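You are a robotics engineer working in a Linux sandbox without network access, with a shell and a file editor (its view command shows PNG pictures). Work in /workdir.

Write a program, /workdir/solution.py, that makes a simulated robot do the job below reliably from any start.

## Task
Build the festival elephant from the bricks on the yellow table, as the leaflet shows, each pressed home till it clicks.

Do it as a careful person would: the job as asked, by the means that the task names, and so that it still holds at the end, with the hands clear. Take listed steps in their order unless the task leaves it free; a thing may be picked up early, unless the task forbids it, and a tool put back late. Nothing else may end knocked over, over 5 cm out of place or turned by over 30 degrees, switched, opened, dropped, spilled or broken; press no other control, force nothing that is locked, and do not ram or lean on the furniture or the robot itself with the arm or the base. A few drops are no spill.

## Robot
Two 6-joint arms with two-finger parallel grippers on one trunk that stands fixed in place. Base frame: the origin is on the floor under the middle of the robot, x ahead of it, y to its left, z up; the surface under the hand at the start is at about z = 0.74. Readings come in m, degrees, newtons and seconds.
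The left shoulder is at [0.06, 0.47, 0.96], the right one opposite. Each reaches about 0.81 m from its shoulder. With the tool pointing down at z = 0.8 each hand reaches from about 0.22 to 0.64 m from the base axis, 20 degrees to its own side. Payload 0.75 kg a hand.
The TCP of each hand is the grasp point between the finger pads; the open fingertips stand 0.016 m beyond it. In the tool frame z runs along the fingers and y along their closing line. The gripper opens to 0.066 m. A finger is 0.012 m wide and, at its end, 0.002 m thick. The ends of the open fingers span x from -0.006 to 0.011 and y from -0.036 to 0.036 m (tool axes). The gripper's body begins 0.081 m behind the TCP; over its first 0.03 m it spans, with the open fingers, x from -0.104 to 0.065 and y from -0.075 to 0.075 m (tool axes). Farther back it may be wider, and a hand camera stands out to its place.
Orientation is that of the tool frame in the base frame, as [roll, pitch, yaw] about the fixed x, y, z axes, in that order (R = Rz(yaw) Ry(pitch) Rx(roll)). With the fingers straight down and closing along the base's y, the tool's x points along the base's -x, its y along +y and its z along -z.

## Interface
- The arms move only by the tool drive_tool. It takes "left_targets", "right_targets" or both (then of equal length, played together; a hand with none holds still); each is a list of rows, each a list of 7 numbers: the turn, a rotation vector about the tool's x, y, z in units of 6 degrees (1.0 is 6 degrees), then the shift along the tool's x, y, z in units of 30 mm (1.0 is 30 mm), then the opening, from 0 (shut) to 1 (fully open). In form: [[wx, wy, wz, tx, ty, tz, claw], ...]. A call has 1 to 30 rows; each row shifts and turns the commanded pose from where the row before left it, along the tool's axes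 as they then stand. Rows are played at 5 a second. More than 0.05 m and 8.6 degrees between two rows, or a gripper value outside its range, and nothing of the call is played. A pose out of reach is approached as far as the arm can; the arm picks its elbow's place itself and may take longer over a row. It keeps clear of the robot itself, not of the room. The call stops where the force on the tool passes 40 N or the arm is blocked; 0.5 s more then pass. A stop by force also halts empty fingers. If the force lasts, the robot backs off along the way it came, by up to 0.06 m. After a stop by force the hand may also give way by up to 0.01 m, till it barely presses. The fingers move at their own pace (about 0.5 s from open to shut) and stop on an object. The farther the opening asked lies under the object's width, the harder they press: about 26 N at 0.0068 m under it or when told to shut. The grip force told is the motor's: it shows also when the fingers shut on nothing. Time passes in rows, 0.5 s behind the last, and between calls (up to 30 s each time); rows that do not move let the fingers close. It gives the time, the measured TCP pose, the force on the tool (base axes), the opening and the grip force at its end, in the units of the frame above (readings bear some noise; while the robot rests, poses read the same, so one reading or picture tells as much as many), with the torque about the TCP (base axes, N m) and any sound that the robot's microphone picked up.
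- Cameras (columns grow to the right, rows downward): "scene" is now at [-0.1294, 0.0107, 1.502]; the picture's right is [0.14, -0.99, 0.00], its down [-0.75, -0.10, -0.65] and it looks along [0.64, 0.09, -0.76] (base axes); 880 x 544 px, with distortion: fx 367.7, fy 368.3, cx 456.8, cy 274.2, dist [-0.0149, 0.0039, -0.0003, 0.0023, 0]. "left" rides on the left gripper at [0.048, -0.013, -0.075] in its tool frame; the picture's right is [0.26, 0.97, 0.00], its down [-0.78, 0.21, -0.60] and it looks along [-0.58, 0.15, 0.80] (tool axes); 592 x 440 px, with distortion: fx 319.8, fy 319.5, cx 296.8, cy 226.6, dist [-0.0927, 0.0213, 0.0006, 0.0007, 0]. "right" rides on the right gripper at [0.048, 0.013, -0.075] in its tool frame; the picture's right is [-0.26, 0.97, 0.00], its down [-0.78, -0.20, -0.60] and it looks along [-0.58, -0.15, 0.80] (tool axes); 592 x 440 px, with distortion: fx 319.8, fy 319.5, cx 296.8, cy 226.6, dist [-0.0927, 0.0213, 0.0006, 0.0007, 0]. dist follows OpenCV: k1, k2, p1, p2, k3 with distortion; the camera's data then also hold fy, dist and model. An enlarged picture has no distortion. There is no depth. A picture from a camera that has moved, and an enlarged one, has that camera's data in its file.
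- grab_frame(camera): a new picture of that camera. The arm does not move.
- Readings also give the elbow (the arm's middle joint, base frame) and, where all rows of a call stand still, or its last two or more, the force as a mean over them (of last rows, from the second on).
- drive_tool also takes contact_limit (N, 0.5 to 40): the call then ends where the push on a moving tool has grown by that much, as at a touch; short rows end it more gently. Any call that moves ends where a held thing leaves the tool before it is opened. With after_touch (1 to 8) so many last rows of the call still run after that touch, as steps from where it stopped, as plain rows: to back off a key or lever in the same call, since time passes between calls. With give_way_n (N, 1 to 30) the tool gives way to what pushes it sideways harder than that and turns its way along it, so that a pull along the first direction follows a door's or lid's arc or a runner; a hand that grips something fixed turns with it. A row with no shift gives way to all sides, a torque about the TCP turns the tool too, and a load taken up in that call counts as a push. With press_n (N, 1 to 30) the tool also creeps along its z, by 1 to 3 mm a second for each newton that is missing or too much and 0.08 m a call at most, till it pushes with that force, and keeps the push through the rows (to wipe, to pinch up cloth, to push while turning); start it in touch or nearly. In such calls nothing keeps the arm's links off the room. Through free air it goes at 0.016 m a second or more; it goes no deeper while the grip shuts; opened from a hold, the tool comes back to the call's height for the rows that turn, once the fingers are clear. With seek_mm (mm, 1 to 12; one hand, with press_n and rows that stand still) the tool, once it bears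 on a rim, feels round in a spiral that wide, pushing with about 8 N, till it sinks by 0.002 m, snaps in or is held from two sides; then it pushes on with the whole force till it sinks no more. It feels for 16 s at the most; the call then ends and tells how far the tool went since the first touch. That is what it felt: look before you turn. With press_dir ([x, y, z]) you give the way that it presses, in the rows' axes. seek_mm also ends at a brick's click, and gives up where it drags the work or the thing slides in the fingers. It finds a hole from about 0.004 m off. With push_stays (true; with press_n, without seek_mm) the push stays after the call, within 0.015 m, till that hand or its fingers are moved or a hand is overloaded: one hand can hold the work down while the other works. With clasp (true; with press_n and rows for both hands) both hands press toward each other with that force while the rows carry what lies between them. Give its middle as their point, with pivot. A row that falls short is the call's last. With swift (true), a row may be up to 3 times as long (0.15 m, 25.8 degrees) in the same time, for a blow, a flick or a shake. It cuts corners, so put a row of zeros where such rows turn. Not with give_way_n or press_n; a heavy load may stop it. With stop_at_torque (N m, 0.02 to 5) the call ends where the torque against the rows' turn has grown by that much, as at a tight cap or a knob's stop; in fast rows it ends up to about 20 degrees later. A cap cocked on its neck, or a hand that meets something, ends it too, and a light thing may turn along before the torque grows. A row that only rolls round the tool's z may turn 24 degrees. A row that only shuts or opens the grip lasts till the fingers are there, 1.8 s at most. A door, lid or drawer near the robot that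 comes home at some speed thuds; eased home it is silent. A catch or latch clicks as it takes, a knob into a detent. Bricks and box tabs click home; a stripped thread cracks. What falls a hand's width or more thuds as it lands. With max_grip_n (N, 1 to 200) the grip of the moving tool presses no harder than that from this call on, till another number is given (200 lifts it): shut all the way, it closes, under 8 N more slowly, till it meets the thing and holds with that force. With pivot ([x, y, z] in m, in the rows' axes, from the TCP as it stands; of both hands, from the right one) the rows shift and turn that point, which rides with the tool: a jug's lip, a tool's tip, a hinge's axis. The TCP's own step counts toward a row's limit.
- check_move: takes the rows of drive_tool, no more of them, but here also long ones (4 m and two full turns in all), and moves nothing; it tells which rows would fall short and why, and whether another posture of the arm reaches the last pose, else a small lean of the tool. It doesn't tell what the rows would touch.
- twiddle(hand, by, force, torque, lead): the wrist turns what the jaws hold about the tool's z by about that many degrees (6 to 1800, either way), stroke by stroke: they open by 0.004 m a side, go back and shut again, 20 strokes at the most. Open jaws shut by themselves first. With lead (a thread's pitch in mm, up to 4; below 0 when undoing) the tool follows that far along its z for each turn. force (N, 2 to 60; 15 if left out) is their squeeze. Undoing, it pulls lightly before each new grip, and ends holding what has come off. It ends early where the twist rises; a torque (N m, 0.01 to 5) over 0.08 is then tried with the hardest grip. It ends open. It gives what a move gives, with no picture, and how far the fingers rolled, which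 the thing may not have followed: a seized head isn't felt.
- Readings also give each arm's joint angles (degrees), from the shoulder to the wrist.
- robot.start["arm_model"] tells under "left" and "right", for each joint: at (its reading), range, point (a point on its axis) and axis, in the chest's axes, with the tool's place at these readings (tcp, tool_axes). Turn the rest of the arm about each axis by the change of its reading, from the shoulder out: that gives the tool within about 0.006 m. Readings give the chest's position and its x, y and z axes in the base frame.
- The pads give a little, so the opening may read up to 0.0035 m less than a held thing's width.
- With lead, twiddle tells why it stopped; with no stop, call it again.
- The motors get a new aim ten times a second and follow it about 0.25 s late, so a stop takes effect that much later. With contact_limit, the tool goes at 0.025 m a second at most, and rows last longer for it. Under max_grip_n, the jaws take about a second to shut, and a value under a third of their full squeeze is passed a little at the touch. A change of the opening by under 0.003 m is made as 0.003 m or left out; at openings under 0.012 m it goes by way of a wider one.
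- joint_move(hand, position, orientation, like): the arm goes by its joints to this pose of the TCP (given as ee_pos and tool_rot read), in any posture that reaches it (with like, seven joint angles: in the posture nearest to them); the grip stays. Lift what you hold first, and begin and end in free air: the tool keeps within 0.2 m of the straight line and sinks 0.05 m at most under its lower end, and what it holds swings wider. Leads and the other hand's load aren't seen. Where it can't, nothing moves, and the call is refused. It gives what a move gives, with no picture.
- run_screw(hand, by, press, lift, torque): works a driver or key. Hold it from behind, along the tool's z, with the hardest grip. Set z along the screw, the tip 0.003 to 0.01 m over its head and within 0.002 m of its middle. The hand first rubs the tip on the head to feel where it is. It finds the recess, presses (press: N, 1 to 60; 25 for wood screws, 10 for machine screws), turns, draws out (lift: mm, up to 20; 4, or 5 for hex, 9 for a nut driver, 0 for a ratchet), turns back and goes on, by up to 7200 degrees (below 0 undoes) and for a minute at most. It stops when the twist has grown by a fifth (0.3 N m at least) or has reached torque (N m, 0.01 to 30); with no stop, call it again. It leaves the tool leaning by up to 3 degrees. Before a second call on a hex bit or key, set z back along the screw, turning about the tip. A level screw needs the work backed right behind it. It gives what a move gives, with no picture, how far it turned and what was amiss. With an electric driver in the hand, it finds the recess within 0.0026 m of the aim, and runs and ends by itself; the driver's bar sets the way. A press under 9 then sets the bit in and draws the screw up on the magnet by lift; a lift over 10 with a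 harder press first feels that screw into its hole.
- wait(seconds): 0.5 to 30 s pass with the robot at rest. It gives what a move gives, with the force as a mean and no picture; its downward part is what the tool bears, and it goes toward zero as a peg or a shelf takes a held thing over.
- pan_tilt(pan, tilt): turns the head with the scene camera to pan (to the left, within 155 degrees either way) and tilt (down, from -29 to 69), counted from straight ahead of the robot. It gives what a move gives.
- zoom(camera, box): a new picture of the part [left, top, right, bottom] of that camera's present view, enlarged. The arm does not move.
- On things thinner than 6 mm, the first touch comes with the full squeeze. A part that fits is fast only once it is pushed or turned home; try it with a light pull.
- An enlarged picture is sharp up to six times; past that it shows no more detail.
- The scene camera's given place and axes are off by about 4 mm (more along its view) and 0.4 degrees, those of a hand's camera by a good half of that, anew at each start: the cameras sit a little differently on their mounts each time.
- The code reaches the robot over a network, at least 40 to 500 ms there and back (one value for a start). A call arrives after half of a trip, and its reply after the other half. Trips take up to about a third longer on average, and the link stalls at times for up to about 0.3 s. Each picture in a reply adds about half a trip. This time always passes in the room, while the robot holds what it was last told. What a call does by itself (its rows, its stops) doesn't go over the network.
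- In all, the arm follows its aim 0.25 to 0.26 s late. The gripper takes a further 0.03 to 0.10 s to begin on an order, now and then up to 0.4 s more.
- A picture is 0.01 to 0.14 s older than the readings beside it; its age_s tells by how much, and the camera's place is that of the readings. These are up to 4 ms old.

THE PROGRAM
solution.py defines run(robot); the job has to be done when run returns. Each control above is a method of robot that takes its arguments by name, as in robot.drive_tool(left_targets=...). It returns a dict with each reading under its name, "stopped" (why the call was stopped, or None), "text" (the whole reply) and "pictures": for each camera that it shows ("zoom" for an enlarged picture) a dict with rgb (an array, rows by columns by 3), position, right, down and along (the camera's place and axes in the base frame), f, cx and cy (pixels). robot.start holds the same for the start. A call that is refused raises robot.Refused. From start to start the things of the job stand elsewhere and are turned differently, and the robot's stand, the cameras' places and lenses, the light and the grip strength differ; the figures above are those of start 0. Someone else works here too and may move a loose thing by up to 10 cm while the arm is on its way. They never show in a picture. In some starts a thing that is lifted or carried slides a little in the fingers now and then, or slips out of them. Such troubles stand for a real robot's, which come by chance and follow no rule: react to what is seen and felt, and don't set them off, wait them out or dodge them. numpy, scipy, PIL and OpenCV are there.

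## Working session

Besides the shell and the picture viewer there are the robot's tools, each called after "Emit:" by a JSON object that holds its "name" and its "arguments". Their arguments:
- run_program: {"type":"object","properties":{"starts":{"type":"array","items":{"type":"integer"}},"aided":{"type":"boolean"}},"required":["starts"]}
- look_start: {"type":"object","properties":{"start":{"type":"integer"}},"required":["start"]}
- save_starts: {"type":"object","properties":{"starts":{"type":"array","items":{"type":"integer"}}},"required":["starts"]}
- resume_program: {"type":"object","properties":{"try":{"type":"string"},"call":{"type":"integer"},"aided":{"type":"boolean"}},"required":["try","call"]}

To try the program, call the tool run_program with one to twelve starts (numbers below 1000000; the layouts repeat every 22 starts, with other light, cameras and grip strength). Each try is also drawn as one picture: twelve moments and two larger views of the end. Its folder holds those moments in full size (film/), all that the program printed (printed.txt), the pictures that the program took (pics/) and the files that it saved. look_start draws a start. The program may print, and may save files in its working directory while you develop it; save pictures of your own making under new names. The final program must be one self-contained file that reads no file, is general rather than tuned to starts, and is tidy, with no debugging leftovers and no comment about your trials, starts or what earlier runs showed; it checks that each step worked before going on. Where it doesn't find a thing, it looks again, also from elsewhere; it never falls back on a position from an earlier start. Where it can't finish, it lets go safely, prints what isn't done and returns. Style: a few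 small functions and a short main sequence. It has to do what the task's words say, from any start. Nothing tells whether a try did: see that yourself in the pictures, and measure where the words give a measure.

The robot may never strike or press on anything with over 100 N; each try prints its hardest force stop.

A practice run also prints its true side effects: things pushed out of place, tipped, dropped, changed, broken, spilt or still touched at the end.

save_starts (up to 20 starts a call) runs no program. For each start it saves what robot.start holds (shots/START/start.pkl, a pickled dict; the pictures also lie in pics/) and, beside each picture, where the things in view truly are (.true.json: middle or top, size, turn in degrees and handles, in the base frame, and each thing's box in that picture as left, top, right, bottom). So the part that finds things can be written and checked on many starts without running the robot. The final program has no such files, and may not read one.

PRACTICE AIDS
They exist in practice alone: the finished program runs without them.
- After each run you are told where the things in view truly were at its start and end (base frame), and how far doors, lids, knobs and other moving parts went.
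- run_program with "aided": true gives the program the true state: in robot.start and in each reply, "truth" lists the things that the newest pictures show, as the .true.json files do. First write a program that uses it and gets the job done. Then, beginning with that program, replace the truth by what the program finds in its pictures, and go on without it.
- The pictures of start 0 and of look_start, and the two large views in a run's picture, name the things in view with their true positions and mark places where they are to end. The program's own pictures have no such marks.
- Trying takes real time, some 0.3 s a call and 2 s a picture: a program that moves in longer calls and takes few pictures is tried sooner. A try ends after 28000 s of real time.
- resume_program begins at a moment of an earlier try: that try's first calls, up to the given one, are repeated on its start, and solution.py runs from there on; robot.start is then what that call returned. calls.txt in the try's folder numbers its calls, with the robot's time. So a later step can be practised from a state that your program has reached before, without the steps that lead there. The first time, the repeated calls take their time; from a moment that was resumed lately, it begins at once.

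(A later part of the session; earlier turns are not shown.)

```bash
cd /workdir && cat dev/head.py dev/see.py
```

```text
"""Builds the festival elephant from the loose bricks on the table."""
from collections import Counter, namedtuple
from contextlib import suppress
from itertools import product

import cv2
import numpy as np
from numpy.linalg import inv, norm
from scipy.spatial import ConvexHull
from scipy.spatial.transform import Rotation as Rot

TABLE = 0.74
PITCH, HIGH, PLATE_H, LIP, GAP = 0.016, 0.0192, 0.0064, 0.0068, 0.0002
STUD, R_OUT, R_IN, R_TUBE, WALL = 0.0043, 0.00465, 0.0029, 0.0066, 0.0031


class Setback(Exception):
    """A step has not worked; the table has to be looked over again."""


# ---------------------------------------------------------------- poses

def frame(p=(0, 0, 0), R=np.eye(3)):
    T = np.eye(4)
    T[:3, :3], T[:3, 3] = R, p
    return T


def turn(x, y, z):
    return frame(R=Rot.from_rotvec([x, y, z], degrees=True).as_matrix())


def flat(x, y, z, yaw=0.0):
    return frame((x, y, z)) @ turn(0, 0, yaw)


def raised(T, dz):
    return frame((0, 0, dz)) @ T


def carry(T, P):
    return P @ T[:3, :3].T + T[:3, 3]


def twist(T):
    return np.r_[Rot.from_matrix(T[:3, :3]).as_rotvec(), T[:3, 3]]


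def untwist(v):
    return frame(v[3:], Rot.from_rotvec(v[:3]).as_matrix())


def gap(A, B):
    """The turn and the shift from A to B, along the base's axes."""
    return np.r_[Rot.from_matrix(B[:3, :3] @ A[:3, :3].T).as_rotvec(), (B - A)[:3, 3]]


def apart(A, B):
    v = twist(inv(A) @ B)
    return norm(v[3:]), np.degrees(norm(v[:3]))


def bearing(v):
    return np.degrees(np.arctan2(v[1], v[0]))


def wrap(angle):
    return (angle + 180) % 360 - 180


def hull(points):
    return np.unique(ConvexHull(points).equations.round(6), axis=0)


def box(xs, ys, zs):
    return np.array([(x, y, z) for x in xs for y in ys for z in zs])


def hidden(eye, P, solids, margin=0.0):
    """Which of the points lie behind one of the convex solids."""
    out = np.zeros(P.shape[:-1], bool)
    for H in solids:
        start = H[:, :3] @ eye + H[:, 3] - margin
        rate = (P - eye) @ H[:, :3].T
        t = -start / np.where(abs(rate) < 1e-12, 1e-12, rate)
        out |= np.where(rate < 0, t, 0).max(-1) < np.minimum(np.where(rate >= 0, t, 1).min(-1), 1)
    return out


# ---------------------------------------------------------------- bricks and leaflet

def circle(c, r, n):
    a = (np.arange(n) + 0.5) * 2 * np.pi / n
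    d = np.c_[np.cos(a), np.sin(a), 0 * a]
    return np.c_[c + r * d, -d[:, 1], d[:, 0], 0 * a]


def segment(a, b):
    n = max(2, int(norm(b - a) / 0.0016))
    t = np.linspace(0, 1, n + 2)[1:-1, None]
    return np.c_[a + t * (b - a), np.tile((b - a) / norm(b - a), (n, 1))]


def polygon(P):
    return np.vstack(list(map(segment, P, np.roll(P, 1, 0))))


class Part:
    """A brick: its studs, its corners and points with tangents along its edges. The origin is under its middle."""

    def __init__(self, name, nx, ny, form='box', high=HIGH):
        self.name, self.colour, self.form, self.top = name, name.split()[0], form, high + STUD
        self.upright, self.rest = self, np.eye(4)
        a, b = self.half = np.array([nx, ny]) * PITCH / 2 - GAP
        self.period = 360 if form == 'slope' else 90 if nx == ny else 180
        self.studs = np.array([[(i - (nx - 1) / 2) * PITCH, (j - (ny - 1) / 2) * PITCH, high + STUD]
                               for i in range(1 if form == 'slope' else nx) for j in range(ny)])
        if form == 'round':
            self.lines = np.vstack([circle((0, 0, z), a, 56) for z in (0, high)])
            self.corners, hollow = self.lines[::4, :3], [circle((0, 0, 0), a - 0.0023, 48)]
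        else:
            side = [(-a, 0), (a, 0)] + ([(a, LIP), (0, high)] if form == 'slope' else [(a, high)]) + [(-a, high)]
            u, v = (np.array([[x, y, z] for x, z in side]) for y in (-b, b))
            self.lines, self.corners = np.vstack([polygon(u), polygon(v), *map(segment, u, v)]), np.vstack([u, v])
            hollow = [circle(((i - nx / 2) * PITCH, 0, 0), R_TUBE, 24) for i in range(1, nx)]
            hollow.append(polygon(box((WALL - a, a - WALL), (WALL - b, b - WALL), (0,))[[0, 1, 3, 2]]))
        self.rings = np.vstack([circle(s, r, 12) for s in self.studs for r in (R_IN, R_OUT)] + hollow * (high == HIGH))
        points = np.vstack([self.corners] + [s + box((-0.004, 0.004), (-0.004, 0.004), (0,)) for s in self.studs])
        self.envelope = points[ConvexHull(points).vertices]
        self.model = Model([(self, np.eye(4))])

    def tumbles(self):
        """The ways in which the brick may come to lie when it falls."""
        rests = [turn(0, -90, 0), turn(180, 0, 0)] + [turn(90, 0, 0)] * (self.period > 90)
        if self.form == 'slope':
            rests[1] = turn(0, 0, 180) @ turn(0, 139, 0)
            rests.append(turn(-90, 0, 0))
        return [Tumbled(self, R) for R in rests]


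class Tumbled:
    """A brick that lies on another face. The origin is again under its middle; rest is its own frame in that one."""

    def __init__(self, part, R):
        P = carry(R, part.envelope)
        self.upright, self.rest = part, frame((*-(P.min(0) + P.max(0))[:2] / 2, -P[:, 2].min())) @ R
        self.name, self.colour, self.form, self.period = 'tumbled ' + part.name, part.colour, 'tumbled', 360
        self.half, self.top = np.ptp(P, axis=0)[:2] / 2, np.ptp(P[:, 2])
        self.envelope, self.model = carry(self.rest, part.envelope), Model([(part, self.rest)])


class Model:
    """Parts that are joined, as the cameras see them."""

    def __init__(self, placed):
        self.placed, self.main = placed, placed[0][0]
        edges = [np.c_[carry(T, E[:, :3]), E[:, 3:] @ T[:3, :3].T] for p, T in placed for E in (p.lines, p.rings)]
        self.ring = np.concatenate([np.full(len(E), i % 2 == 1) for i, E in enumerate(edges)])
        self.owner = np.concatenate([np.full(len(E), i // 2) for i, E in enumerate(edges)])
        self.points, self.tangents = np.hsplit(np.vstack(edges), 2)
        self.solids = [hull(carry(T, p.corners)) for p, T in placed]
        self.studs = np.vstack([carry(T, p.studs) for p, T in placed])
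        self.upright = placed[0][1][2, 2] > 0.99

    def seen(self, eye):
        """Which points are hidden neither by a body nor by a stud."""
        ok = ~hidden(eye, self.points, self.solids, -0.0002)
        P, eye, studs = (carry(inv(self.placed[0][1]), X) for X in (self.points, eye, self.studs))
        for z in np.unique(studs[:, 2].round(5)):
            S = studs[abs(studs[:, 2] - z) < 1e-4, :2]
            for level in (z - 0.0003, z - STUD / 2):
                i = np.flatnonzero(ok & ((P[:, 2] < level) != (eye[2] < level)))
                Q = P[i, :2] + (eye - P[i])[:, :2] * ((level - P[i, 2]) / (eye[2] - P[i, 2]))[:, None]
                ok[i] = (((Q[:, None] - S) ** 2).sum(-1) > (R_OUT + 0.0003) ** 2).all(1)
        return ok

    def bulk(self, T):
        return [carry(T @ S, p.envelope) for p, S in self.placed]


def slot(column, level, yaw=0):
    return flat((column - 4.5) * PITCH, 0, PLATE_H + level * HIGH, yaw)


PLATE = Part('green plate', 10, 6, high=PLATE_H)
LEG, SLOPE = Part('grey 2x2', 2, 2), Part('grey slope', 2, 2, 'slope')
Step = namedtuple('Step', 'part slot away')  # away: the free side along the plate, where a neighbour abuts
LEAFLET = [Step(LEG, slot(1.5, 0), 0),
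           Step(LEG, slot(5.5, 0), 0),
           Step(Part('grey 2x6', 6, 2), slot(3.5, 1), 0),
           Step(SLOPE, slot(8.5, 0), 0),
           Step(Part('grey 1x2', 1, 2), slot(8, 1), 0),
           Step(Part('red 2x4', 4, 2), slot(2.5, 2), 0),
           Step(Part('grey 2x4', 4, 2), slot(6.5, 2), 1),
           Step(Part('pink 2x4', 4, 2), slot(5.5, 3, 90), 0),
           Step(SLOPE, slot(7.5, 3), 1),
           Step(Part('blue 2x2', 2, 2), slot(2.5, 3), 0),
           Step(Part('orange round', 2, 2, 'round'), slot(2.5, 4), 0)]
STAGES = [Model([(PLATE, np.eye(4))] + [s[:2] for s in LEAFLET[:n]]) for n in range(len(LEAFLET) + 1)]


# ---------------------------------------------------------------- fitting models to pictures

TINTS = {'table': (0.08, -0.45), 'grey': (0.0, 0.0), 'pink': (0.45, 0.2), 'red': (1.15, -0.05),
         'orange': (0.65, -0.9), 'blue': (-0.55, 0.6), 'green': (-0.8, -0.5)}
TINT = {name: i for i, name in enumerate(TINTS)}
# How far a fit may stray from its guess: three turns (radians) and three shifts (m).
ON_TABLE = np.array([0.01, 0.01, 1, 0.1, 0.1, 0.003])
LOOSE = np.array([0.07, 0.07, 1, 0.1, 0.1, 0.01])
NEAR = np.array([0.05, 0.05, 0.05, 0.004, 0.004, 0.004])
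FIRM = np.array([0.002, 0.002, 1, 0.1, 0.1, 0.0005])  # a tumbled brick may show just one plain face
Fit = namedtuple('Fit', 'quality pose')


def best(fits):
    return max(fits, key=lambda fit: fit.quality)


def camera(pic):
    return frame(pic['position'], Rot.from_matrix(np.c_[pic['right'], pic['down'], pic['along']]).as_matrix())


def chroma(log):
    return log[..., [0, 2]] - log[..., 1:2]


def tints(log):
    return ((chroma(log)[..., None, :] - np.array(list(TINTS.values()), np.float32)) ** 2).sum(-1).argmin(-1)


class View:
    """A picture with its camera, white-balanced on the table. Blockers are solids that hide parts of it."""

    def __init__(self, pic, blockers=(), correction=np.eye(4)):
        self.rgb, self.blockers = pic['rgb'], list(blockers)
        self.f, self.c = np.array([pic['f'], pic.get('fy', pic['f'])]), np.array([pic['cx'], pic['cy']])
        self.dist = np.array(pic.get('dist', np.zeros(5)), float)
        self.eye, self.inverse = (correction @ camera(pic))[:3, 3], inv(correction @ camera(pic))
        self.log = cv2.GaussianBlur(np.log(self.rgb.astype(np.float32) + 25), (0, 0), 0.8)
        few = self.log[::8, ::8]
        table = few[tints(few) == TINT['table']]
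        if len(table) > 200:
            self.log[..., [0, 2]] -= np.median(chroma(table), 0) - TINTS['table']

    def project(self, P):
        Q = carry(self.inverse, P)
        z = np.maximum(Q[..., 2], 1e-3)
        x, y = np.clip(Q[..., 0] / z, -2, 2), np.clip(Q[..., 1] / z, -2, 2)
        k1, k2, p1, p2, _ = self.dist
        r = x * x + y * y
        k = 1 + k1 * r + k2 * r * r
        return np.stack([x * k + 2 * p1 * x * y + p2 * (r + 2 * x * x),
                         y * k + p1 * (r + 2 * y * y) + 2 * p2 * x * y], -1) * self.f + self.c

    def inside(self, uv, margin=3):
        return ((uv > margin) & (uv < np.array(self.rgb.shape[1::-1]) - 1 - margin)).all(-1)

    def shows(self, P, margin=3):
        return self.inside(self.project(P), margin) & ~hidden(self.eye, P, self.blockers)

    def sample(self, uv):
        uv = uv.astype(np.float32)
        return cv2.remap(self.log, uv[..., 0], uv[..., 1], cv2.INTER_LINEAR, borderMode=cv2.BORDER_REPLICATE)


def visible(view, model, T):
    return np.flatnonzero(model.seen(carry(inv(T), view.eye)) & view.shows(carry(T, model.points)))


def outline(view, model, T, i):
    P = carry(T, model.points[i])
    uv = view.project(P)
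    t = view.project(P + model.tangents[i] @ T[:3, :3].T * 1e-4) - uv
    t /= norm(t, axis=1, keepdims=True) + 1e-12
    return P, uv, t, np.c_[-t[:, 1], t[:, 0]]


def support(view, uv, t, n):
    """From -1 to 1: whether the picture has an edge along t at these points."""
    across, along = (((view.sample(uv + d) - view.sample(uv - d)) ** 2).sum(-1) for d in (n, t))
    return (across - along) / (across + along + 0.004)


def quality(view, model, T, only=None):
    """From 0 to 1: how well the picture bears out the visible edges and stud rims (of one part only, if given)."""
    i = visible(view, model, T)
    i = i if only is None else i[model.owner[i] == only]
    if len(i) < 12:
        return 0.0
    _, uv, t, n = outline(view, model, T, i)
    s = support(view, uv[None], t, n)[0]
    return np.mean([s[k].sum() / (k.sum() + 5) for k in (model.ring[i], ~model.ring[i])])


def solve(view, T, P, n, off, weight, prior, sigma):
    """One robust Gauss-Newton step: the model's points P are to move by off pixels along n."""
    uv = view.project(carry(T, P))
    J = np.stack([((view.project(carry(T @ untwist(d), P)) - uv) * n).sum(1) / 1e-5 for d in np.eye(6) * 1e-5], 1)
    pull = -twist(inv(prior) @ T) / sigma ** 2
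    w = weight
    for _ in range(4):
        step = np.linalg.solve(J.T * w @ J + np.diag(sigma ** -2.0), J.T * w @ off + pull)
        r = abs(off - J @ step)
        w = weight / (1 + (r / max(0.35, 1.5 * np.median(r))) ** 2) ** 2
    return T @ untwist(step)


def refine(view, model, T, prior, sigma, reaches=(0.002, 0.0015, 0.001, 0.0007, 0.0007)):
    """Pull the model's edges onto the picture's."""
    ticks = np.linspace(-1, 1, 17)
    for k, reach in enumerate(reaches):
        if k % 2 == 0:
            i = visible(view, model, T)
        if len(i) < 12:
            break
        P, uv, _, n = outline(view, model, T, i)
        span = np.maximum(np.where(model.ring[i], 0.0007, reach) * view.f[0] / norm(P - view.eye, axis=1), 1.2)
        at = uv[:, None] + (ticks * span[:, None])[..., None] * n[:, None]
        g = norm(view.sample(at + 0.7 * n[:, None]) - view.sample(at - 0.7 * n[:, None]), axis=-1)
        peak = (g[:, 1:-1] >= g[:, :-2]) & (g[:, 1:-1] > g[:, 2:])
        j = (np.minimum(g[:, 1:-1], 0.3) * peak * (1 - 0.5 * ticks[1:-1] ** 2)).argmax(1) + 1
        r = np.arange(len(i))
        a, b, c = g[r, j - 1], g[r, j], g[r, j + 1]
        off = (ticks[j] + np.clip(0.5 * (a - c) / (a - 2 * b + c - 1e-9), -1, 1) / 8) * span
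        T = solve(view, T, model.points[i], n, off, 0.5 * peak[r, j - 1] * b * b / (b * b + 0.06 ** 2), prior, sigma)
    return Fit(quality(view, model, T), T)


def plane_grid(half, res):
    ticks = np.arange(-round(half / res), round(half / res) + 1) * res
    return np.stack(np.meshgrid(ticks, ticks, [0.0]), -1)[:, :, 0]


def stud_map(view, G, colour, res):
    """How much each point of the grid G looks like the top of a stud of this colour; zero off the peaks."""
    uv = view.project(G)
    log = view.sample(uv)
    grey = cv2.GaussianBlur(log.mean(2), (0, 0), 0.6)
    gx, gy = cv2.Sobel(grey, cv2.CV_32F, 1, 0) / 8, cv2.Sobel(grey, cv2.CV_32F, 0, 1) / 8
    scale = (view.inside(uv) / (np.hypot(gx, gy) + 0.015)).astype(np.float32)
    K = plane_grid(0.006, res)
    r = norm(K, axis=-1) + 1e-9
    inner, outer = (np.exp(-((r - x) / 0.0005) ** 2) for x in (R_IN, R_OUT))
    w = (0.65 * inner / inner.sum() - 0.35 * outer / outer.sum()) / r
    S = cv2.filter2D(gx * scale, -1, w * K[..., 0]) + cv2.filter2D(gy * scale, -1, w * K[..., 1])
    S = np.maximum(S, -0.7 * S)
    S *= (S == cv2.dilate(S, np.ones((15, 15)))) & (S > 0.42)
    allowed = [TINT[colour], TINT['grey']] + [TINT['table']] * (colour == 'grey')
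    S[S > 0] *= np.isin(tints(cv2.blur(log, (15, 15))[S > 0]), allowed)
    return S


def stud_matches(S, shown, part, span, yaws, res):
    """Shifts and turns that lay the part's studs on peaks of S and none beside them, the best first."""
    wide = (0.0015 + 0.015 * norm(part.half)) / res
    D = cv2.GaussianBlur(S, (0, 0), wide)[::2, ::2] * 2 * np.pi * wide ** 2
    studs = part.studs[:, :2]
    beside = np.vstack([studs + d for d in PITCH * np.array([(1, 0), (-1, 0), (0, 1), (0, -1)])])
    beside = np.unique(beside[norm(beside[:, None] - studs, axis=2).min(1) > 0.001].round(4), axis=0)
    n, c, found = int(span / res / 2), len(D) // 2, []
    for yaw in yaws:
        total = 0
        for image, points in (((D - 0.15) * shown, studs), (-D, beside)):
            for dx, dy in np.rint(points @ turn(0, 0, yaw)[:2, :2].T / res / 2).astype(int):
                total = total + image[c + dy - n:c + dy + n + 1, c + dx - n:c + dx + n + 1]
        peaks = (total == cv2.dilate(total, np.ones((9, 9)))) & (total > max(0.3, 0.6 * total.max()))
        found += [(total[a, b], (b - n) * 2 * res, (a - n) * 2 * res, yaw) for a, b in np.argwhere(peaks)]
    used = []
    for _, x, y, yaw in sorted(found, reverse=True):
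        if not any(np.hypot(x - a, y - b) < 0.007 and abs(wrap(yaw - c)) < 30 for a, b, c in used):
            used.append((x, y, yaw))
            yield x, y, yaw


def search(view, model, guess, span, yaws, sigma, tries=4, res=0.0005):
    """The best fit near the guess: match the studs over shifts and turns, then refine on the edges."""
    if not model.upright:
        fits = [track(view, model, guess @ turn(0, 0, yaw), min(span, 0.02), sigma, 1, 0.001) for yaw in yaws[::2]]
        return max(fits, key=lambda fit: fit.quality - 0.02 * (apart(guess, fit.pose)[1] > 3))
    part = model.main
    G = carry(guess @ flat(0, 0, part.studs[0, 2]), plane_grid(span + norm(part.half) + PITCH, res))
    S = stud_map(view, G, part.colour, res)
    peaks, fits = view.project(G[S > 0]), [Fit(0.0, guess)]
    for _, (x, y, yaw) in zip(range(tries), stud_matches(S, view.shows(G[::2, ::2], 10), part, span, yaws, res)):
        T, prior = guess @ flat(x, y, 0, yaw), guess @ turn(0, 0, yaw)
        for gate in (0.004, 0.003, 0.002):
            uv = view.project(carry(T, part.studs))
            d = norm(uv[:, None] - peaks, axis=2)
            k = np.flatnonzero(d.min(1) < gate * view.f[0] / norm(T[:3, 3] - view.eye))
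            if len(k):
                T = solve(view, T, np.repeat(part.studs[k], 2, 0), np.tile(np.eye(2), (len(k), 1)),
                          (peaks[d.argmin(1)] - uv)[k].ravel(), np.ones(2 * len(k)), prior, sigma)
        fits.append(refine(view, model, T, prior, sigma))
    return best(fits)


def track(view, model, guess, reach, sigma, tries=2, res=0.0006):
    """The best fit near a close guess: shift all its visible edges over the picture, then refine."""
    i = visible(view, model, guess)
    fits = [Fit(quality(view, model, guess), guess), refine(view, model, guess, guess, sigma)]
    if len(i) > 12:
        P, _, t, n = outline(view, model, guess, i[::len(i) // 300 + 1])
        shifts = plane_grid(reach, res)
        score = support(view, view.project(P + shifts.reshape(-1, 1, 3) @ guess[:3, :3].T), t, n).mean(1)
        score = cv2.GaussianBlur(score.reshape(shifts.shape[:2]), (0, 0), 1)
        peaks = score == cv2.dilate(score, np.ones((5, 5)))
        for shift in shifts[peaks][np.argsort(-score[peaks])][:tries]:
            fits.append(refine(view, model, guess @ frame(shift), guess, sigma))
    return best(fits)


def locate(view, model, guess, reach):
    """The best fit within reach of the guess, where a near one counts for more. While it is poor, slants are tried."""
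    if not model.upright:
        return track(view, model, search(view, model, guess, reach, range(-12, 13, 2), FIRM).pose, 0.003, FIRM)
    fits = []
    for slant in ((0, 0), (1.5, 0), (-1.5, 0), (0, 1.5), (0, -1.5), (6, 0), (-6, 0), (0, 6), (0, -6)):
        fits.append(track(view, model, guess @ turn(*slant, 0), 0.008, LOOSE))
        if norm(slant) != 1.5:
            fits.append(search(view, model, guess @ turn(*slant, 0), reach, range(-12, 13, 2), LOOSE, 4))
        top = max(fits, key=lambda fit: fit.quality - 0.06 * (norm((fit.pose - guess)[:2, 3]) > 0.009))
        if top.quality > 0.74:
            break
    return track(view, model, top.pose, 0.003, LOOSE)
```

```bash
cd /workdir && cat dev/act.py
```

```text
# ---------------------------------------------------------------- handling

HOVER = 0.0068  # of a brick's underside over its seat, just clear of the studs


def sight(arm, model, guess, reach):
    """The pose of a thing near the guess, as the hand's camera sees it."""
    view = arm.look()
    fit = locate(view, model, guess, reach)
    if fit.quality < 0.62: dump('sight', view, guess, model.main.name)  #DBG
    log('sight', model.main.name, round(fit.quality, 2), tw(gapT(guess, fit.pose)))  #DBG
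    if fit.quality < (0.55 if model.upright else 0.35):
        raise Setback(f'the {model.main.name} is not where it was seen')
    return fit.pose


def view_from(table, arm, model, pose, T):
    """Bring the empty hand down from above to about the pose T, and find the thing that the survey saw at this pose."""
    T, safe = arm.chain.within(T @ turn(0, max(0, -15 - tilt_of(T)), 0), 0.565), table.summit(0.06)
    arm.command(arm.chain.joints(raised(T, max(0.0, safe - T[2, 3]))))
    if T[2, 3] < safe - 0.003:
        arm.glide(T)
    return arm.calibrate(sight(arm, model, pose, 0.035), pose, table.doubt)


class Load:
    """A brick that is picked up, and how it sits in the fingers."""

    def __init__(self, table, brick, grasp):
        self.table, self.arm, self.part, self.grasp = table, grasp.arm, brick.part, grasp
        arm, hold, model = grasp.arm, grasp.hold, brick.part.model
        B = view_from(table, arm, model, brick.pose, backed(brick.pose @ hold, 0.07))
        arm.opening = grasp.width + SPARE
        arm.glide(backed(B @ hold, 0.032))
        B = arm.calibrate(sight(arm, model, B, 0.02), brick.pose, table.doubt)
        for k in range(5):
            off = twist(inv(B @ hold) @ arm.pose)[3:]
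            log('off', tw(inv(B @ hold) @ arm.pose))  #DBG
            if (abs(off + (0, 0, 0.0002)) < (0.0025, 0.0025, 0.0018)).all():
                break
            if k:
                arm.approach(B @ hold, -0.006 * (B @ hold)[:3, 2], 0.6)
            else:
                if abs(off[1]) > 0.004:
                    arm.move(backed(B @ hold, 0.028))
                arm.move(backed(B @ hold, 0.0012))
            B = sight(arm, model, B, 0.02)
        arm.grip(0)
        if abs(arm.width - grasp.width + 0.001) > 0.004:
            raise Setback(f'the fingers missed the {self.part.name}')
        self.held, self.origin = inv(arm.pose) @ B, brick.pose
        log('gripped', arm.width, tw(gapT(brick.pose, B)))  #DBG

    def find(self, view):
        """Measure the brick in the fingers, where it may have slid."""
        if not self.holds():
            raise Setback(f'the {self.part.name} slipped out')
        guess, model = self.arm.pose @ self.held, self.part.model
        fit = track(view, model, guess, 0.004, NEAR)
        if fit.quality < 0.66:
            tips = self.arm.pose @ flat(0, 0, 0.012)
            slid = [tips @ turn(0, a, 0) @ flat(0, 0, z) @ inv(tips) @ guess for a in range(-24, 25, 8) for z in (0, 0.004)]
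            fit = best([fit] + [track(view, model, T, 0.01, 2 * NEAR, 1, 0.001) for T in slid])
        self.q = fit.quality  #DBG
        if fit.quality < 0.5:
            dump('held', view, guess, self.part.name)  #DBG
            raise Setback(f'the {self.part.name} cannot be made out in the fingers')
        self.held = inv(self.arm.pose) @ fit.pose
        view.blockers.append(hull(carry(fit.pose, self.part.envelope * 1.06)))

    def holds(self):
        return self.arm.opening == 0 and self.arm.width > self.grasp.width - 0.006

    def carry_over(self, B):
        """Bring the brick to this pose, as low as what lies on the way allows."""
        T = B @ inv(self.held)
        track = np.array([self.arm.chain.forward(q)[:2, 3] for q in self.arm.path(self.arm.q, self.arm.chain.joints(T))])
        passes = norm(track - self.table.plate[:2, 3], axis=1).min() < 0.2
        hang = max(P[2, 3] - carry(P @ self.held, self.part.envelope)[:, 2].min() for P in (T, self.arm.pose))
        self.arm.cross(T, (self.table.summit(0.02) if passes else TABLE + 0.044) + hang)

    def lay(self, place):
        arm = self.arm
        self.carry_over(raised(place, 0.025))
        if self.part.model.upright:
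            self.find(arm.look())
        T = place @ inv(self.held)
        arm.move(raised(T, 0.006))
        arm.move(raised(T, -0.003))
        log('laid', tw(inv(T) @ arm.pose), arm.force)  #DBG
        self.release()

    def release(self):
        """Open just a little at first, so that the fingertips can't jam between studs beside the brick."""
        self.arm.grip(self.grasp.width + 0.002)
        self.arm.move(backed(self.arm.pose, 0.008))
        self.arm.opening = self.grasp.width + SPARE
        self.arm.glide(backed(self.arm.pose, 0.035))
        self.arm.grip(OPEN)


class Fitting:
    """Sets a held brick on its seat and presses it in."""

    def __init__(self, load, step, seat):
        self.load, self.arm, self.seat, self.aside = load, load.arm, seat, step.away * 0.007
        self.stage, self.plate, self.quality, self.clicks = load.table.stage, load.table.plate, 1.0, load.arm.clicks

    def tool(self, lift, aside=0.0, shift=(0, 0)):
        return self.plate @ flat(aside + shift[0], shift[1], lift) @ self.seat @ inv(self.load.held)

    def look(self, *guesses):
        """Measure the brick and the plate in one picture: how far the brick is off sideways, and how high."""
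        view = self.arm.look()
        self.load.find(view)
        fit = best(track(view, self.stage, T, 0.005, LOOSE) for T in (self.plate, *guesses))
        if fit.quality < self.quality - 0.04:
            fit = best([fit, locate(view, self.stage, self.plate, 0.025)])
        shift, angle = apart(fit.pose @ self.seat, self.plate @ self.seat)
        if fit.quality < 0.56 or (shift > 0.009 or angle > 3) and not guesses:
            log('plate', round(fit.quality, 2), tw(gapT(self.plate, fit.pose)))  #DBG
            dump('plate', view, self.plate, self.load.table.built)  #DBG
            raise Setback('the plate is not where it was seen')
        log('first', tw(gapT(self.plate @ self.seat, fit.pose @ self.seat))) if self.quality == 1 else 0  #DBG
        self.quality, self.plate = fit
        studs = self.load.part.studs * (1, 1, 0)
        self.off = carry(inv(self.plate) @ self.arm.pose @ self.load.held, studs) - carry(self.seat, studs)
        log('  q %.2f %.2f' % (self.load.q, fit.quality), tw(inv(self.plate @ self.seat) @ self.arm.pose @ self.load.held), 'H', tw(self.load.grasp.hold @ self.load.held), 'F', self.arm.force)  #DBG
        return norm(self.off[:, :2], axis=1).max(), self.off[:, 2].mean()

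    def line_up(self, shift):
        """Hover right over the studs; tells whether that was reached."""
        for k in range(6):
            back = self.plate[:3, 0] * self.aside + (0, 0, 0.008)
            self.arm.approach(self.tool(HOVER, 0, shift), back, 0.9 if k == 0 else 0.6)
            self.look()
            miss = norm(self.off[:, :2] - shift, axis=1).max()
            if miss < 0.0005 + 0.00008 * k and self.off[:, 2].min() > 0.0048 and self.off[:, 2].mean() < 0.0085:
                return True
        return False

    def press(self):
        """Lower the brick and push. If it is seen to stand on the studs, lift it off again and tell so."""
        self.arm.move(raised(self.arm.pose, min(0, 0.002 - self.off[:, 2].mean())))
        log('lowered')  #DBG
        height = HOVER
        with suppress(Setback):
            for force in self.arm.push():
                if height > 0.003:
                    miss, height = self.look()
                if height > 0.0037 and (force > 10 or miss > 0.0008):
                    self.arm.move(raised(self.arm.pose, 0.01))
                    return False
        return True

    def clicked(self):
        return self.arm.clicks > self.clicks

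    def pull(self):
        """A click may go unheard, so try with a light pull: a brick that is fast takes the plate along."""
        down = self.arm.pose
        self.arm.move(raised(down, 0.008))
        fast = self.look(self.arm.pose @ inv(down) @ self.plate)[1] < 0.002
        log('PULL', fast, (self.arm.pose - down)[2, 3])  #DBG
        if fast:
            self.arm.move(down)
        return fast

    def run(self):
        """Tells whether the brick is fast. If not, it sits on its seat, but the grip could not press it home."""
        if apart(self.load.origin, self.plate @ self.seat)[0] > 0.008 or self.look()[1] > 0.0037:
            self.load.carry_over(raised(self.plate @ self.seat, 0.05))
            self.look()
            self.arm.move(self.tool(0.017, self.aside))
            self.look()
        pulled = False
        for k in range(10):
            if apart(self.load.grasp.hold @ self.load.held, np.eye(4))[1] > 12 or self.load.held[2, 3] > 0.031:
                raise Setback(f'the {self.load.part.name} has slid too far in the fingers')
            shift = 0.0005 * (k > 1) * np.array([np.cos(2.4 * k), np.sin(2.4 * k)])
            if (self.off[:, 2].mean() <= 0.0037 or self.line_up(shift)) and self.press():
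                if self.clicked() or pulled:
                    return self.clicked()
                if self.pull():
                    return True
                pulled = True
        raise Setback(f'the {self.load.part.name} does not go on its studs')


def thumb(arm, part, B):
    """Press with the fingertips on the studs of a brick that sits on its seat; tells whether it clicked."""
    clicks, (x, _, z) = arm.clicks, part.studs.mean(0)
    log('THUMB', part.name)  #DBG
    arm.grip(0.014)
    for dx in (0, 0.016, -0.016) if part.half[0] > 0.02 else (0, 0):
        if arm.clicks == clicks:
            T = frame(carry(B, np.array([x + dx, 0, z + 0.018])), arm.pose[:3, :3])
            arm.glide(raised(T, 0.015))
            arm.move(T)
            with suppress(Setback):
                list(arm.push())
            arm.move(raised(T, 0.02))
    arm.grip(OPEN)
    return arm.clicks > clicks


def put_on(table, step, brick, grasp, seat):
    load = Load(table, brick, grasp)
    fitting = Fitting(load, step, seat)
    try:
        fast = fitting.run()
    except Setback:
        fast = fitting.clicked()
        if not fast:
            if load.holds():
                load.lay(load.origin)
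            raise
    load.release()
    if not fast and not thumb(load.arm, step.part, fitting.plate @ seat):
        raise Setback(f'the {step.part.name} does not click')


def inspect(table, arm):
    """Look at the whole plate with the empty hand. Returns a loose brick that lies on it, or None."""
    options = [frame((*table.plate[:2, 3], max(table.summit(0.06), 0.84))) @ turn(0, 0, bearing(table.plate[:, 0]) + yaw)
               @ DOWN @ flat(0.05, 0, 0) for yaw in (0, 180)]
    T = min(options, key=lambda T: abs(arm.chain.joints(T)[5]))
    plate = view_from(table, arm, table.stage, table.plate, T)
    if apart(plate, table.plate)[0] > 0.008:
        raise Setback('the plate has moved')
    stray = table.missing() and find_stray(arm.look(), table.stage, plate, table.missing())
    return stray and Brick(stray.part, table.plate @ inv(plate) @ stray.pose)


def draw(table, model, pose, tug):
    """Set the fingertips on a thing, or round it, and draw it along the table."""
    arm, hold = tug.arm, tug.hold
    pose = view_from(table, arm, model, pose, raised(backed(pose @ hold, 0.06), 0.025))
    T, arm.opening = pose @ hold, tug.opening
    arm.glide(raised(T, 0.035))
    arm.move(raised(T, 0.008))
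    arm.move(T)
    log('set', tw(gapT(T, arm.pose)), arm.force)  #DBG
    arm.look() if EXTRA else 0  #DBG
    if tug.shut:
        arm.grip(0)
        log('shut', arm.width)  #DBG
        arm.look() if EXTRA else 0  #DBG
    arm.glide(*[frame(tug.shift * t) @ T for t in np.linspace(0, 1, int(norm(tug.shift) / 0.03) + 2)[1:]])
    log('slid', tw(gapT(frame(tug.shift) @ T, arm.pose)), arm.force)  #DBG
    arm.look() if EXTRA else 0  #DBG
    arm.grip(tug.opening)
    arm.glide(raised(arm.pose, 0.05))
    arm.grip(OPEN)


# ---------------------------------------------------------------- the job

def relay(table, brick, arms, builder, merit, avoid=False):
    """Lay the brick on a place of merit; tells whether a way was found."""
    way = relay_way(table, brick, arms, builder, merit, avoid)
    if way:
        log('RELAY', brick.part.name, brick.pose[:2, 3], 'roll %d' % apart(way[0].roll, np.eye(4))[1], way[0].arm.hand, 't%d' % round(tilt_of(way[0].hold)), way[1][:2, 3])  #DBG
        Load(table, brick, way[0]).lay(way[1])
    return bool(way)


def loosen(table, brick, arms, builder, avoid=False, depth=2):
    """Draw a brick that can't be lifted to a better place, or clear the way for that; tells whether a way was found."""
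    way = not grasps(table, brick, arms, TILTS, SHIFTS) and tug_way(table, brick, arms)
    if not way:
        return False
    tug, lane = way
    if blocking := table.bricks_on(lane, brick):
        if depth and clear_away(table, blocking, arms, builder, lane | avoid, depth - 1):
            return True
        if not table.doubt:  # else the neighbours are nudged aside
            return False
    log('TUG', brick.part.name, brick.pose[:2, 3], tug.arm.hand, 't%d' % round(tilt_of(tug.hold)), 'yaw %d' % bearing(tug.hold[:, 0]), tug.shut, tug.shift[:2])  #DBG
    draw(table, brick.part.model, brick.pose, tug)
    return True


def clear_away(table, bricks, arms, builder, lane, depth=2):
    """One move that gets one of these bricks out of the lane; tells whether a way was found."""
    bricks = sorted(bricks, key=lambda b: min(span(arm, b.pose[:3, 3]) for arm in arms))

    def merit(P):
        return 0.3 * (abs(span(builder, P) - 0.39) > 0.14)

    return (any(relay(table, b, arms, builder, merit, grown(lane, 0.015)) for b in bricks)
            or any(loosen(table, b, arms, builder, lane, depth) for b in bricks))


def bring_plate(table, arms):
    """One move that gets the plate to a place that is handy for one arm."""
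    for arm, shift, lane in plate_ways(table, arms)[:30]:
        hold, blocking = plate_touch(table, arm, shift), table.bricks_on(lane)
        if hold is not None and not blocking:
            log('PLATE', arm.hand, table.plate[:2, 3], 't%d' % round(tilt_of(hold)), shift[:2])  #DBG
            return draw(table, table.stage, table.plate, Tug(arm, hold, OPEN, False, shift))
        if hold is not None and clear_away(table, blocking, arms, arm, lane):
            return
    raise Setback('the plate cannot be brought within reach')


def bring_brick(table, arms, wanted, builder):
    """One move that gets one of these bricks nearer to being taken by the builder."""
    wanted = sorted(wanted, key=lambda b: span(builder, b.pose[:3, 3]))
    shared = np.maximum(*(span(arm, GRID) for arm in arms)) < 0.62

    def merit(P):
        return np.where(abs(span(builder, P) - 0.41) < 0.135, 0, np.inf)

    if not (any(relay(table, b, arms, builder, merit) for b in wanted)
            or any(loosen(table, b, arms, builder) for b in wanted)
            or clear_away(table, table.bricks_on(shared, wanted[0]), arms, builder, shared)):
        raise Setback(f'no way is found to take the {wanted[0].part.name}')


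def look_over(robot, arms, built, doubt):
    """Survey the table from the head, with the arms out of the way."""
    for arm in arms:
        arm.park()
    table = Survey(overview(robot), built, doubt)
    log('SURVEY', built, 'plate q %.2f' % table.fit.quality, table.plate[:2, 3], len(table.bricks), [(b.part.name, b.part.rest[:3, 2].round(), tw(b.pose)) for b in table.bricks if b.part.form == 'tumbled' or b.pose[2, 3] != TABLE], 'unknown', [GRID[u].mean(0)[:2] for u in table.unknown])  #DBG
    return table


def lookouts(table, arms):
    """Arms and poses that show what the head can't make out, the strip behind the platform and what is behind the model."""
    spots, (x, y) = [GRID[blob].mean(0) for blob in table.unknown], table.plate[:2, 3]
    views = [(*P[:2], bearing(P - arms[int(P[1] < 0)].chain.shoulder)) for P in spots]
    views += [(0.22, side * out, side * 165) for out in (0.06, 0.33) for side in (1, -1)]
    views += [(x + 0.06, y - 0.03 * np.sign(y), 100 * np.sign(y))]
    views += [(0.28, side * out, side * 95) for out in (0.02, 0.25) for side in (1, -1)]
    for x, y, yaw in views:
        arm, whim = arms[int(y < 0)], RANDOM.uniform(-1, 1, 3) * min(table.doubt, 2)
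        T = flat(x + 0.01 * whim[0], y + 0.02 * whim[1], 0.95, yaw - 15 * abs(whim[2]) * np.sign(y)) @ DOWN
        if arm.chain.stretch(T) < 0.76:
            yield arm, arm.chain.within(T, 0.57)


def look_for(table, arms, part):
    """The bricks to deal with next: fallen ones, else those of this part. Where the head shows none, the hands search."""
    for arm, T in lookouts(table, arms):
        if part not in table.missing() or not table.doubt and any(b.part is part for b in table.bricks):
            break
        for each in arms:
            each.park()
        arm.command(arm.chain.joints(T))
        table.add(Survey(arm.look(), table.built, head=table).bricks)
        log('SWEEP', arm.hand, T[:2, 3], [(b.part.name, b.pose[:3, 3]) for b in table.bricks if b.part.upright is part])  #DBG
        arm.park()
    fallen = [b for b in table.bricks if b.part.form == 'tumbled' or table.over_plate(b.pose[:3, 3]) or b.pose[2, 2] < 0.99]
    if found := fallen or [b for b in table.bricks if b.part is part]:
        return found
    raise Setback(f'the {part.name} is not to be seen')


def advance(table, arms):
    """Do the next thing that is needed; tells whether that put a brick on."""
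    step = LEAFLET[table.built]
    seat = (table.plate @ step.slot)[:3, 3]
    builder, other = sorted(arms, key=lambda arm: span(arm, seat))
    suits = handy(table.plate[:3, 3], builder, other, 0.04)
    if not (suits or table.built and 0.28 < span(builder, seat) < 0.55 and seat[0] > 0.27):
        bring_plate(table, arms)
        return False
    stray = (step.part in table.missing() or direct_way(table, step, table.bricks, builder)) and inspect(table, builder)
    log('STRAY', stray.part.name, tw(inv(table.plate @ step.slot) @ stray.pose)) if stray else 0  #DBG
    wanted = [stray] if stray else look_for(table, arms, step.part)
    if way := direct_way(table, step, wanted, builder):
        log('PUT', table.built, step.part.name, way[1].arm.hand, way[0].pose[:2, 3])  #DBG
        put_on(table, step, *way)
    else:
        bring_brick(table, arms, wanted, builder)
    return bool(way)


def recover(arms):
    """Let go and lift the hands off the table."""
    for arm in arms:
        with suppress(Setback, arm.robot.Refused):
            if arm.pose[2, 3] < 0.95:
                arm.grip(arm.width + 0.008)
                arm.glide(raised(arm.pose, 0.06))
                arm.grip(OPEN)


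def build(robot, arms):
    """Work on till all bricks are on or nothing helps any more; returns how many are on."""
    built = setbacks = moves = 0
    while built < len(LEAFLET) and setbacks < 14 and moves < 30:
        try:
            if advance(look_over(robot, arms, built, setbacks), arms):
                built, setbacks, moves = built + 1, 0, 0
            moves += 1
        except Exception as why:
            print(f'Looking again: {why}')
            log('!!', why, '' if isinstance(why, (Setback, robot.Refused)) else __import__('traceback').format_exc())  #DBG
            setbacks += 1
            recover(arms)
    return built


def report(robot, arms, built):
    """Take the hands away, compare the work with the leaflet and print what isn't done."""
    faults = [f'the {step.part.name} is not on' for step in LEAFLET[built:]]
    try:
        table = look_over(robot, arms, built, 0)
        log('FINAL', [round(float(quality(table.view, table.stage, table.fit.pose, k)), 2) for k in range(built + 1)])  #DBG
        if table.fit.quality < 0.6:
            faults.append('the model does not look as the leaflet shows')
    except (Setback, robot.Refused) as why:
        faults.append(f'the last check, as {why}')
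    print('Not done: ' + '; '.join(faults) if faults else 'The elephant is built.')


def run(robot):
    robot = Spy(robot)  #DBG
    arms = [Arm(robot, hand) for hand in ('left', 'right')]
    robot.pan_tilt(pan=0, tilt=52)
    report(robot, arms, build(robot, arms))
```

```bash
cd /workdir && cat dev/survey.py dev/dbg2.py
```

```text
# ---------------------------------------------------------------- surveying the table

CELL, CORNER = 0.002, np.array([0.17, -0.70])
GRID = np.stack(np.meshgrid(np.arange(0.17, 0.90, CELL), np.arange(-0.70, 0.70, CELL), [TABLE]), -1)[:, :, 0]
PLATFORM = hull(box((-0.3, 0.187), (-0.8, 0.8), (0.775, 0.832)))
SLANTS = [(0, 0)] + [(a * x, a * y) for a in (18, 40) for x, y in ((1, 0), (-1, 0), (0, 1), (0, -1))]
RANDOM = np.random.default_rng(0)
Brick = namedtuple('Brick', 'part pose')


def cell(P):
    """The rows and columns of the table's cells under these points."""
    return tuple(np.clip(np.rint((P[..., :2] - CORNER) / CELL).astype(int), 0, np.array(GRID.shape[1::-1]) - 1).T[::-1])


def disk(diameter):
    return cv2.getStructuringElement(cv2.MORPH_ELLIPSE, (int(diameter / CELL) | 1,) * 2)


def opened(mask, diameter):
    return cv2.morphologyEx(mask.astype(np.uint8), cv2.MORPH_OPEN, disk(diameter)) > 0


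def grown(mask, by):
    return cv2.dilate(mask.astype(np.uint8), disk(2 * by)) > 0


def blobs(mask, least):
    """The mask's connected regions of at least this area, the largest first."""
    n, labels, stats, _ = cv2.connectedComponentsWithStats(mask.astype(np.uint8))
    area = stats[1:, 4] * CELL ** 2
    return [labels == i + 1 for i in np.argsort(-area) if area[i] >= least]


def footprint(bodies, eye=None):
    """The cells of the table under these convex bodies, or behind them as seen from the eye."""
    mask = np.zeros(GRID.shape[:2], np.uint8)
    for P in bodies:
        if eye is not None:
            P = eye + (P - eye) * (eye[2] - TABLE) / np.maximum(eye[2] - P[:, 2:], 0.01)
        cv2.fillConvexPoly(mask, cv2.convexHull(np.rint((P[:, :2] - CORNER) / CELL).astype(np.int32)), 1)
    return mask > 0


def mosaic(tiles, res=0.0006):
    """Enlarged pictures from one place, joined to one picture that looks straight down."""
    eye = np.array(tiles[0]['position'])
    far, left = GRID[-1, -1, :2]
    pic = dict(position=eye, right=[0, -1, 0], down=[-1, 0, 0], along=[0, 0, -1], f=(eye[2] - TABLE) / res,
               cx=(left - eye[1]) / res, cy=(far - eye[0]) / res)
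    size = int((left - CORNER[1]) / res), int((far - CORNER[0]) / res)

    def matrix(p):
        return np.array([[p['f'], 0, p['cx']], [0, p['f'], p['cy']], [0, 0, 1]]) @ [p['right'], p['down'], p['along']]

    rgb = np.zeros(size[::-1] + (3,), np.uint8)
    for tile in tiles:
        H = matrix(pic) @ inv(matrix(tile))
        core = np.pad(np.ones(np.array(tile['rgb'].shape[:2]) - 6, np.uint8), 3)
        cv2.copyTo(cv2.warpPerspective(tile['rgb'], H, size, flags=cv2.INTER_CUBIC),
                   cv2.warpPerspective(core, H, size, flags=cv2.INTER_NEAREST), rgb)
    return View(dict(pic, rgb=rgb), [PLATFORM])


def overview(robot):
    whole = View(robot.grab_frame(camera='scene')['pictures']['scene'])
    size = np.array(whole.rgb.shape[1::-1])
    uv = whole.project(GRID[::len(GRID) - 1, ::GRID.shape[1] - 1].reshape(-1, 3))
    low, high = np.maximum(uv.min(0), 0), np.minimum(uv.max(0), size)
    count = np.array([4, 2])
    tile = size * min(1, ((high - low) / count / size).max() * 1.06)
    xs, ys = (np.linspace(low[i], high[i] - tile[i], count[i]) for i in (0, 1))
    return mosaic([robot.zoom(camera='scene', box=[int(v) for v in (x, y, x + tile[0], y + tile[1])])['pictures']['zoom']
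                   for y in ys for x in xs])


def level(T):
    return flat(*T[:2, 3], TABLE, bearing(T[:, 0]))


def prism(cells, high, lean=0.0):
    P = cv2.convexHull(cells[:, :2].astype(np.float32))[:, 0]
    return hull(np.vstack([np.c_[P + (z * lean, 0), np.full(len(P), TABLE + z)] for z in (0, high)]))


def colours(view, shown):
    """The tint of each cell of the table, and whether it is bare. Where the sun burns it out, its hue tells little."""
    uv = view.project(GRID).astype(np.float32)
    log = cv2.GaussianBlur(view.sample(uv), (3, 3), 0.6)
    r, g, b = cv2.split(cv2.blur(cv2.remap(view.rgb, uv, None, cv2.INTER_LINEAR).astype(np.float32), (3, 3)))
    burnt = (np.maximum(r, g) > 248) & (np.minimum(r, g) > 215) & (b < g - 5)
    tint, hue = tints(log), chroma(np.log(np.maximum(np.exp(log) - 23, 1)))
    yellow = tint == TINT['table']
    if (plain := shown & yellow & ~burnt).any():
        hue -= np.median(hue[plain], 0)
    tint[yellow] = TINT['grey']
    return tint, opened(shown & (burnt | (abs(hue - (0, -0.1)) < (0.15, 0.2)).all(-1)), 0.006)


class Survey:
    """What one view shows on the table: the plate with its bricks, the loose bricks and what else stands there.

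    A hand's view is searched only for what the survey from the head has missed."""

    def __init__(self, view, built, doubt=0, head=None):
        self.view, self.built, self.stage, self.doubt, self.head = view, built, STAGES[built], doubt, head
        steep = norm(GRID - view.eye, axis=-1) < 2 * (view.eye[2] - TABLE)
        self.shown = view.shows(GRID) & (GRID[..., 0] < 0.86) & steep
        self.tint, self.bare = colours(view, self.shown)
        self.fit = self.refit_plate() if head else self.find_plate()
        self.plate, work = level(self.fit.pose), self.stage.bulk(self.fit.pose)
        rest = ~self.bare & ~grown(footprint(work, view.eye), 0.003)
        self.large = rest & grown(opened(rest | (GRID[..., 0] > 0.86), 0.08), 0.014)
        things = self.shown & ~self.bare & ~self.large & (self.tint != TINT['green'])
        known = work[1:] + [P for b in (head.bricks if head else ()) for P in b.part.model.bulk(b.pose)]
        self.bricks, self.unknown = [], []
        self.find_bricks(things & ~grown(footprint(known, view.eye), 0.003), fallen=False)
        if self.unknown and self.missing():
            self.find_bricks(np.any(self.unknown, 0), fallen=True)

    def find_plate(self):
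        fits = [Fit(0.45, None)]
        for blob in blobs(grown(opened(self.tint == TINT['green'], 0.006), 0.02), 0.006)[:3]:
            (x, y), _, angle = cv2.minAreaRect(GRID[blob][:, :2].astype(np.float32))
            yaws = [a + b for a in range(-16, 17, 2) for b in range(0, 360 if self.built else 180, 90)]
            fits.append(search(self.view, self.stage, flat(x, y, TABLE, angle), 0.035, yaws, ON_TABLE, 6))
            if fits[-1].quality > 0.7:
                break
        if best(fits).pose is None:
            raise Setback('the plate is not to be seen')
        return best(fits)

    def refit_plate(self):
        """The plate as a hand's camera shows it, whose own place is less sure than the head's."""
        fits = [Fit(0.55, self.head.plate)]
        if self.view.shows(carry(self.head.plate, PLATE.studs)).mean() > 0.5:
            fits.append(locate(self.view, self.stage, self.head.plate, 0.025))
        return best(fits)

    def guesses(self, blob, fallen):
        """Rounds of parts, each with a pose behind the blob. A brick that has fallen by the plate may lean on it."""
        P = (GRID[blob].min(0) + GRID[blob].max(0)) / 2
        ray, floor = (self.view.eye - P) / (self.view.eye[2] - TABLE), (PLATE_H + STUD) * self.over_plate(P)
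        share = np.bincount(self.tint[blob], minlength=len(TINTS)) / blob.sum()
        parts = [form for part in self.missing() for form in [part] + part.tumbles()] if fallen else self.needed()
        parts = [p for p in parts if share[TINT[p.colour]] > 0.15 and 0.3 * 4 * p.half.prod() < blob.sum() * CELL ** 2]
        for slant in SLANTS if fallen and self.over_plate(P, 0.04) and self.fit.quality > 0.6 else SLANTS[:1]:
            yield [(p, frame(P + ray * (floor + p.top / 2)) @ turn(*slant, 0) @ flat(0, 0, -p.top / 2)) for p in parts]

    def explain(self, blob, fallen):
        """The brick that accounts best for the blob, with the cells that it covers. After setbacks it has to fit better."""
        span, options = np.clip(np.ptp(GRID[blob], axis=0).max() / 2 - 0.005, 0.02, 0.1), []
        for guesses in self.guesses(blob, fallen):
            for part, guess in guesses:
                raised_up = self.over_plate(guess[:3, 3], 0.025 * fallen)
                sigma = LOOSE if raised_up or self.head else ON_TABLE
                fit = search(self.view, part.model, guess, span, range(0, part.period, 5), sigma, 2)
                cover = footprint(part.model.bulk(fit.pose), self.view.eye) & self.shown
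                filled, shared = (cover & ~self.bare).sum() / (cover.sum() + 1), (cover & blob).sum()
                least = 0.62 if fallen or raised_up else min(0.45 + 0.04 * self.doubt, 0.62)
                if fit.quality > least and shared > 0.35 * cover.sum() and self.loose(part, fit.pose):
                    brick = Brick(part, fit.pose if raised_up else level(fit.pose))
                    options.append((fit.quality + filled + shared / blob.sum(), brick, cover))
                    DEBUG.append((part.name, part.rest[:3, 2].round().astype(int).tolist(), round(fit.quality, 2), round(filled, 2), round(options[-1][0], 2), fit.pose[:3, 3].round(3)))  #DBG
            if any(option[0] > 2.65 for option in options):
                break
        return max(options, key=lambda option: option[0])[1:] if options else (None, blob)

    def find_bricks(self, things, fallen):
        self.unknown = []
        while found := blobs(things := opened(things, 0.01), 0.0003):
            brick, cover = self.explain(found[0], fallen)
            self.bricks += [brick] if brick else []
            self.unknown += [] if brick else [cover]
            things &= ~grown(cover, 0.002)

    def add(self, bricks):
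        """Take in the bricks that a hand has seen."""
        for brick in bricks:
            cells = footprint(brick.part.model.bulk(brick.pose))
            if not self.bricks_on(cells):
                self.bricks.append(brick)
                self.unknown = [u for u in self.unknown if not (u & grown(cells, 0.01)).any()]

    def bricks_on(self, cells, but=None):
        return [b for b in self.bricks if b is not but and (footprint(b.part.model.bulk(b.pose)) & cells).any()]

    def loose(self, part, T):
        """Whether a brick at this pose is surely none of those that are built in."""
        return clear_of(self.stage, part, inv(self.fit.pose) @ T, 0.002 if self.fit.quality > 0.6 else 0.025)

    def over_plate(self, P, margin=0.0):
        return (abs(carry(inv(self.plate), P)[:2]) < PLATE.half + margin).all()

    def needed(self):
        return self.head.missing() if self.head else Counter(step.part for step in LEAFLET[self.built:])

    def missing(self):
        """The parts still to be built in that are not seen on the table."""
        return self.needed() - Counter(b.part.upright for b in self.bricks)

    def whim(self):
        """A random cost, so that after setbacks other ways are tried."""
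        return RANDOM.uniform(0, 0.4 * self.doubt)

    def summit(self, margin):
        return max(P[:, 2].max() for P in self.stage.bulk(self.plate) + [np.array([[0, 0, TABLE + HIGH + STUD]])]) + margin

    def obstacles(self, *but):
        """Convex solids for all that a hand has to keep clear of, but these bricks or the plate. The leaflet leans back."""
        bodies = [P for b in self.bricks if not any(b is x for x in but) for P in b.part.model.bulk(b.pose)]
        bodies += self.stage.bulk(self.plate)[any(x is self.plate for x in but):]
        standing = blobs(self.large & self.shown & (GRID[..., 0] > 0.5), 0.001)
        return Solids([PLATFORM] + [hull(P) for P in bodies] + [prism(GRID[b], 0.035) for b in self.unknown]
                      + [prism(GRID[b], 0.3, 0.18) for b in standing])

    def spacing(self, but=None, avoid=False):
        """For each cell, how far it is from anything but bare table."""
        free = self.bare.copy()
        if but is not None:
            free |= grown(footprint(but.part.model.bulk(but.pose), self.view.eye), 0.004) & self.shown
        free &= ~footprint([P for b in self.bricks if b is not but for P in b.part.model.bulk(b.pose)]) & ~np.array(avoid)
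        return cv2.distanceTransform(np.pad(free, 1).astype(np.uint8), cv2.DIST_L2, 5)[1:-1, 1:-1] * CELL


def clear_of(stage, part, T, margin):
    """Whether the core of a brick at this pose in the plate's frame lies outside all that is built."""
    core = (part.envelope + (0, 0, part.top / 2)) / 2
    return Solids(stage.solids).distance(carry(T, core)).min() > margin


def find_stray(view, stage, plate, parts):
    """One of these parts that lies loose on the plate or on its bricks; None if none is seen."""
    found = [(0.6, None)]
    for part, z in product(parts, np.unique(stage.studs[:, 2].round(4))):
        fit = search(view, part.model, plate @ flat(0, 0, z - 0.002), 0.085, range(0, part.period, 5), LOOSE)
        log('   stray', part.name, z, round(fit.quality, 2), clear_of(stage, part, inv(plate) @ fit.pose, 0.002)) if fit.quality > 0.5 else 0  #DBG
        if clear_of(stage, part, inv(plate) @ fit.pose, 0.002):
            found.append((fit.quality, Brick(part, fit.pose)))
    return max(found, key=lambda f: f[0])[1]


class Solids:
    def __init__(self, hulls):
        self.planes, self.first = np.vstack(hulls), np.cumsum([0] + [len(H) for H in hulls[:-1]])

    def distance(self, P):
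        return np.maximum.reduceat(P @ self.planes[:, :3].T + self.planes[:, 3], self.first, axis=1).min(1)
DEBUG=[]  #DBG
import pickle, time
np.set_printoptions(precision=3, suppress=True, linewidth=200)
T0=time.time(); CALLS=[0]
EXTRA=False
def log(*a):
    with open('log.txt','a') as f: print('[%d %ds]'%(CALLS[0],time.time()-T0),*a,file=f)
def tw(T):
    v=twist(T); return '(%s | %s)'%(' '.join('%.1f'%x for x in v[3:]*1000),' '.join('%.1f'%x for x in np.degrees(v[:3])))
class Spy:
    def __init__(self,r): self._r=r; self.start=r.start; self.Refused=r.Refused
    def __getattr__(self,n):
        f=getattr(self._r,n)
        def g(**k):
            CALLS[0]+=1; r=f(**k)
            if r.get('heard'): log('HEARD',r['heard'])
            return r
        return g
def gapT(A,B): return untwist(gap(A,B))
DUMPS=[0]
def dump(kind,view,guess,what):
    DUMPS[0]+=1
    if DUMPS[0]<12: pickle.dump((dict(view.__dict__),guess,what),open('dump_%d_%s.pkl'%(CALLS[0],kind),'wb'))
```

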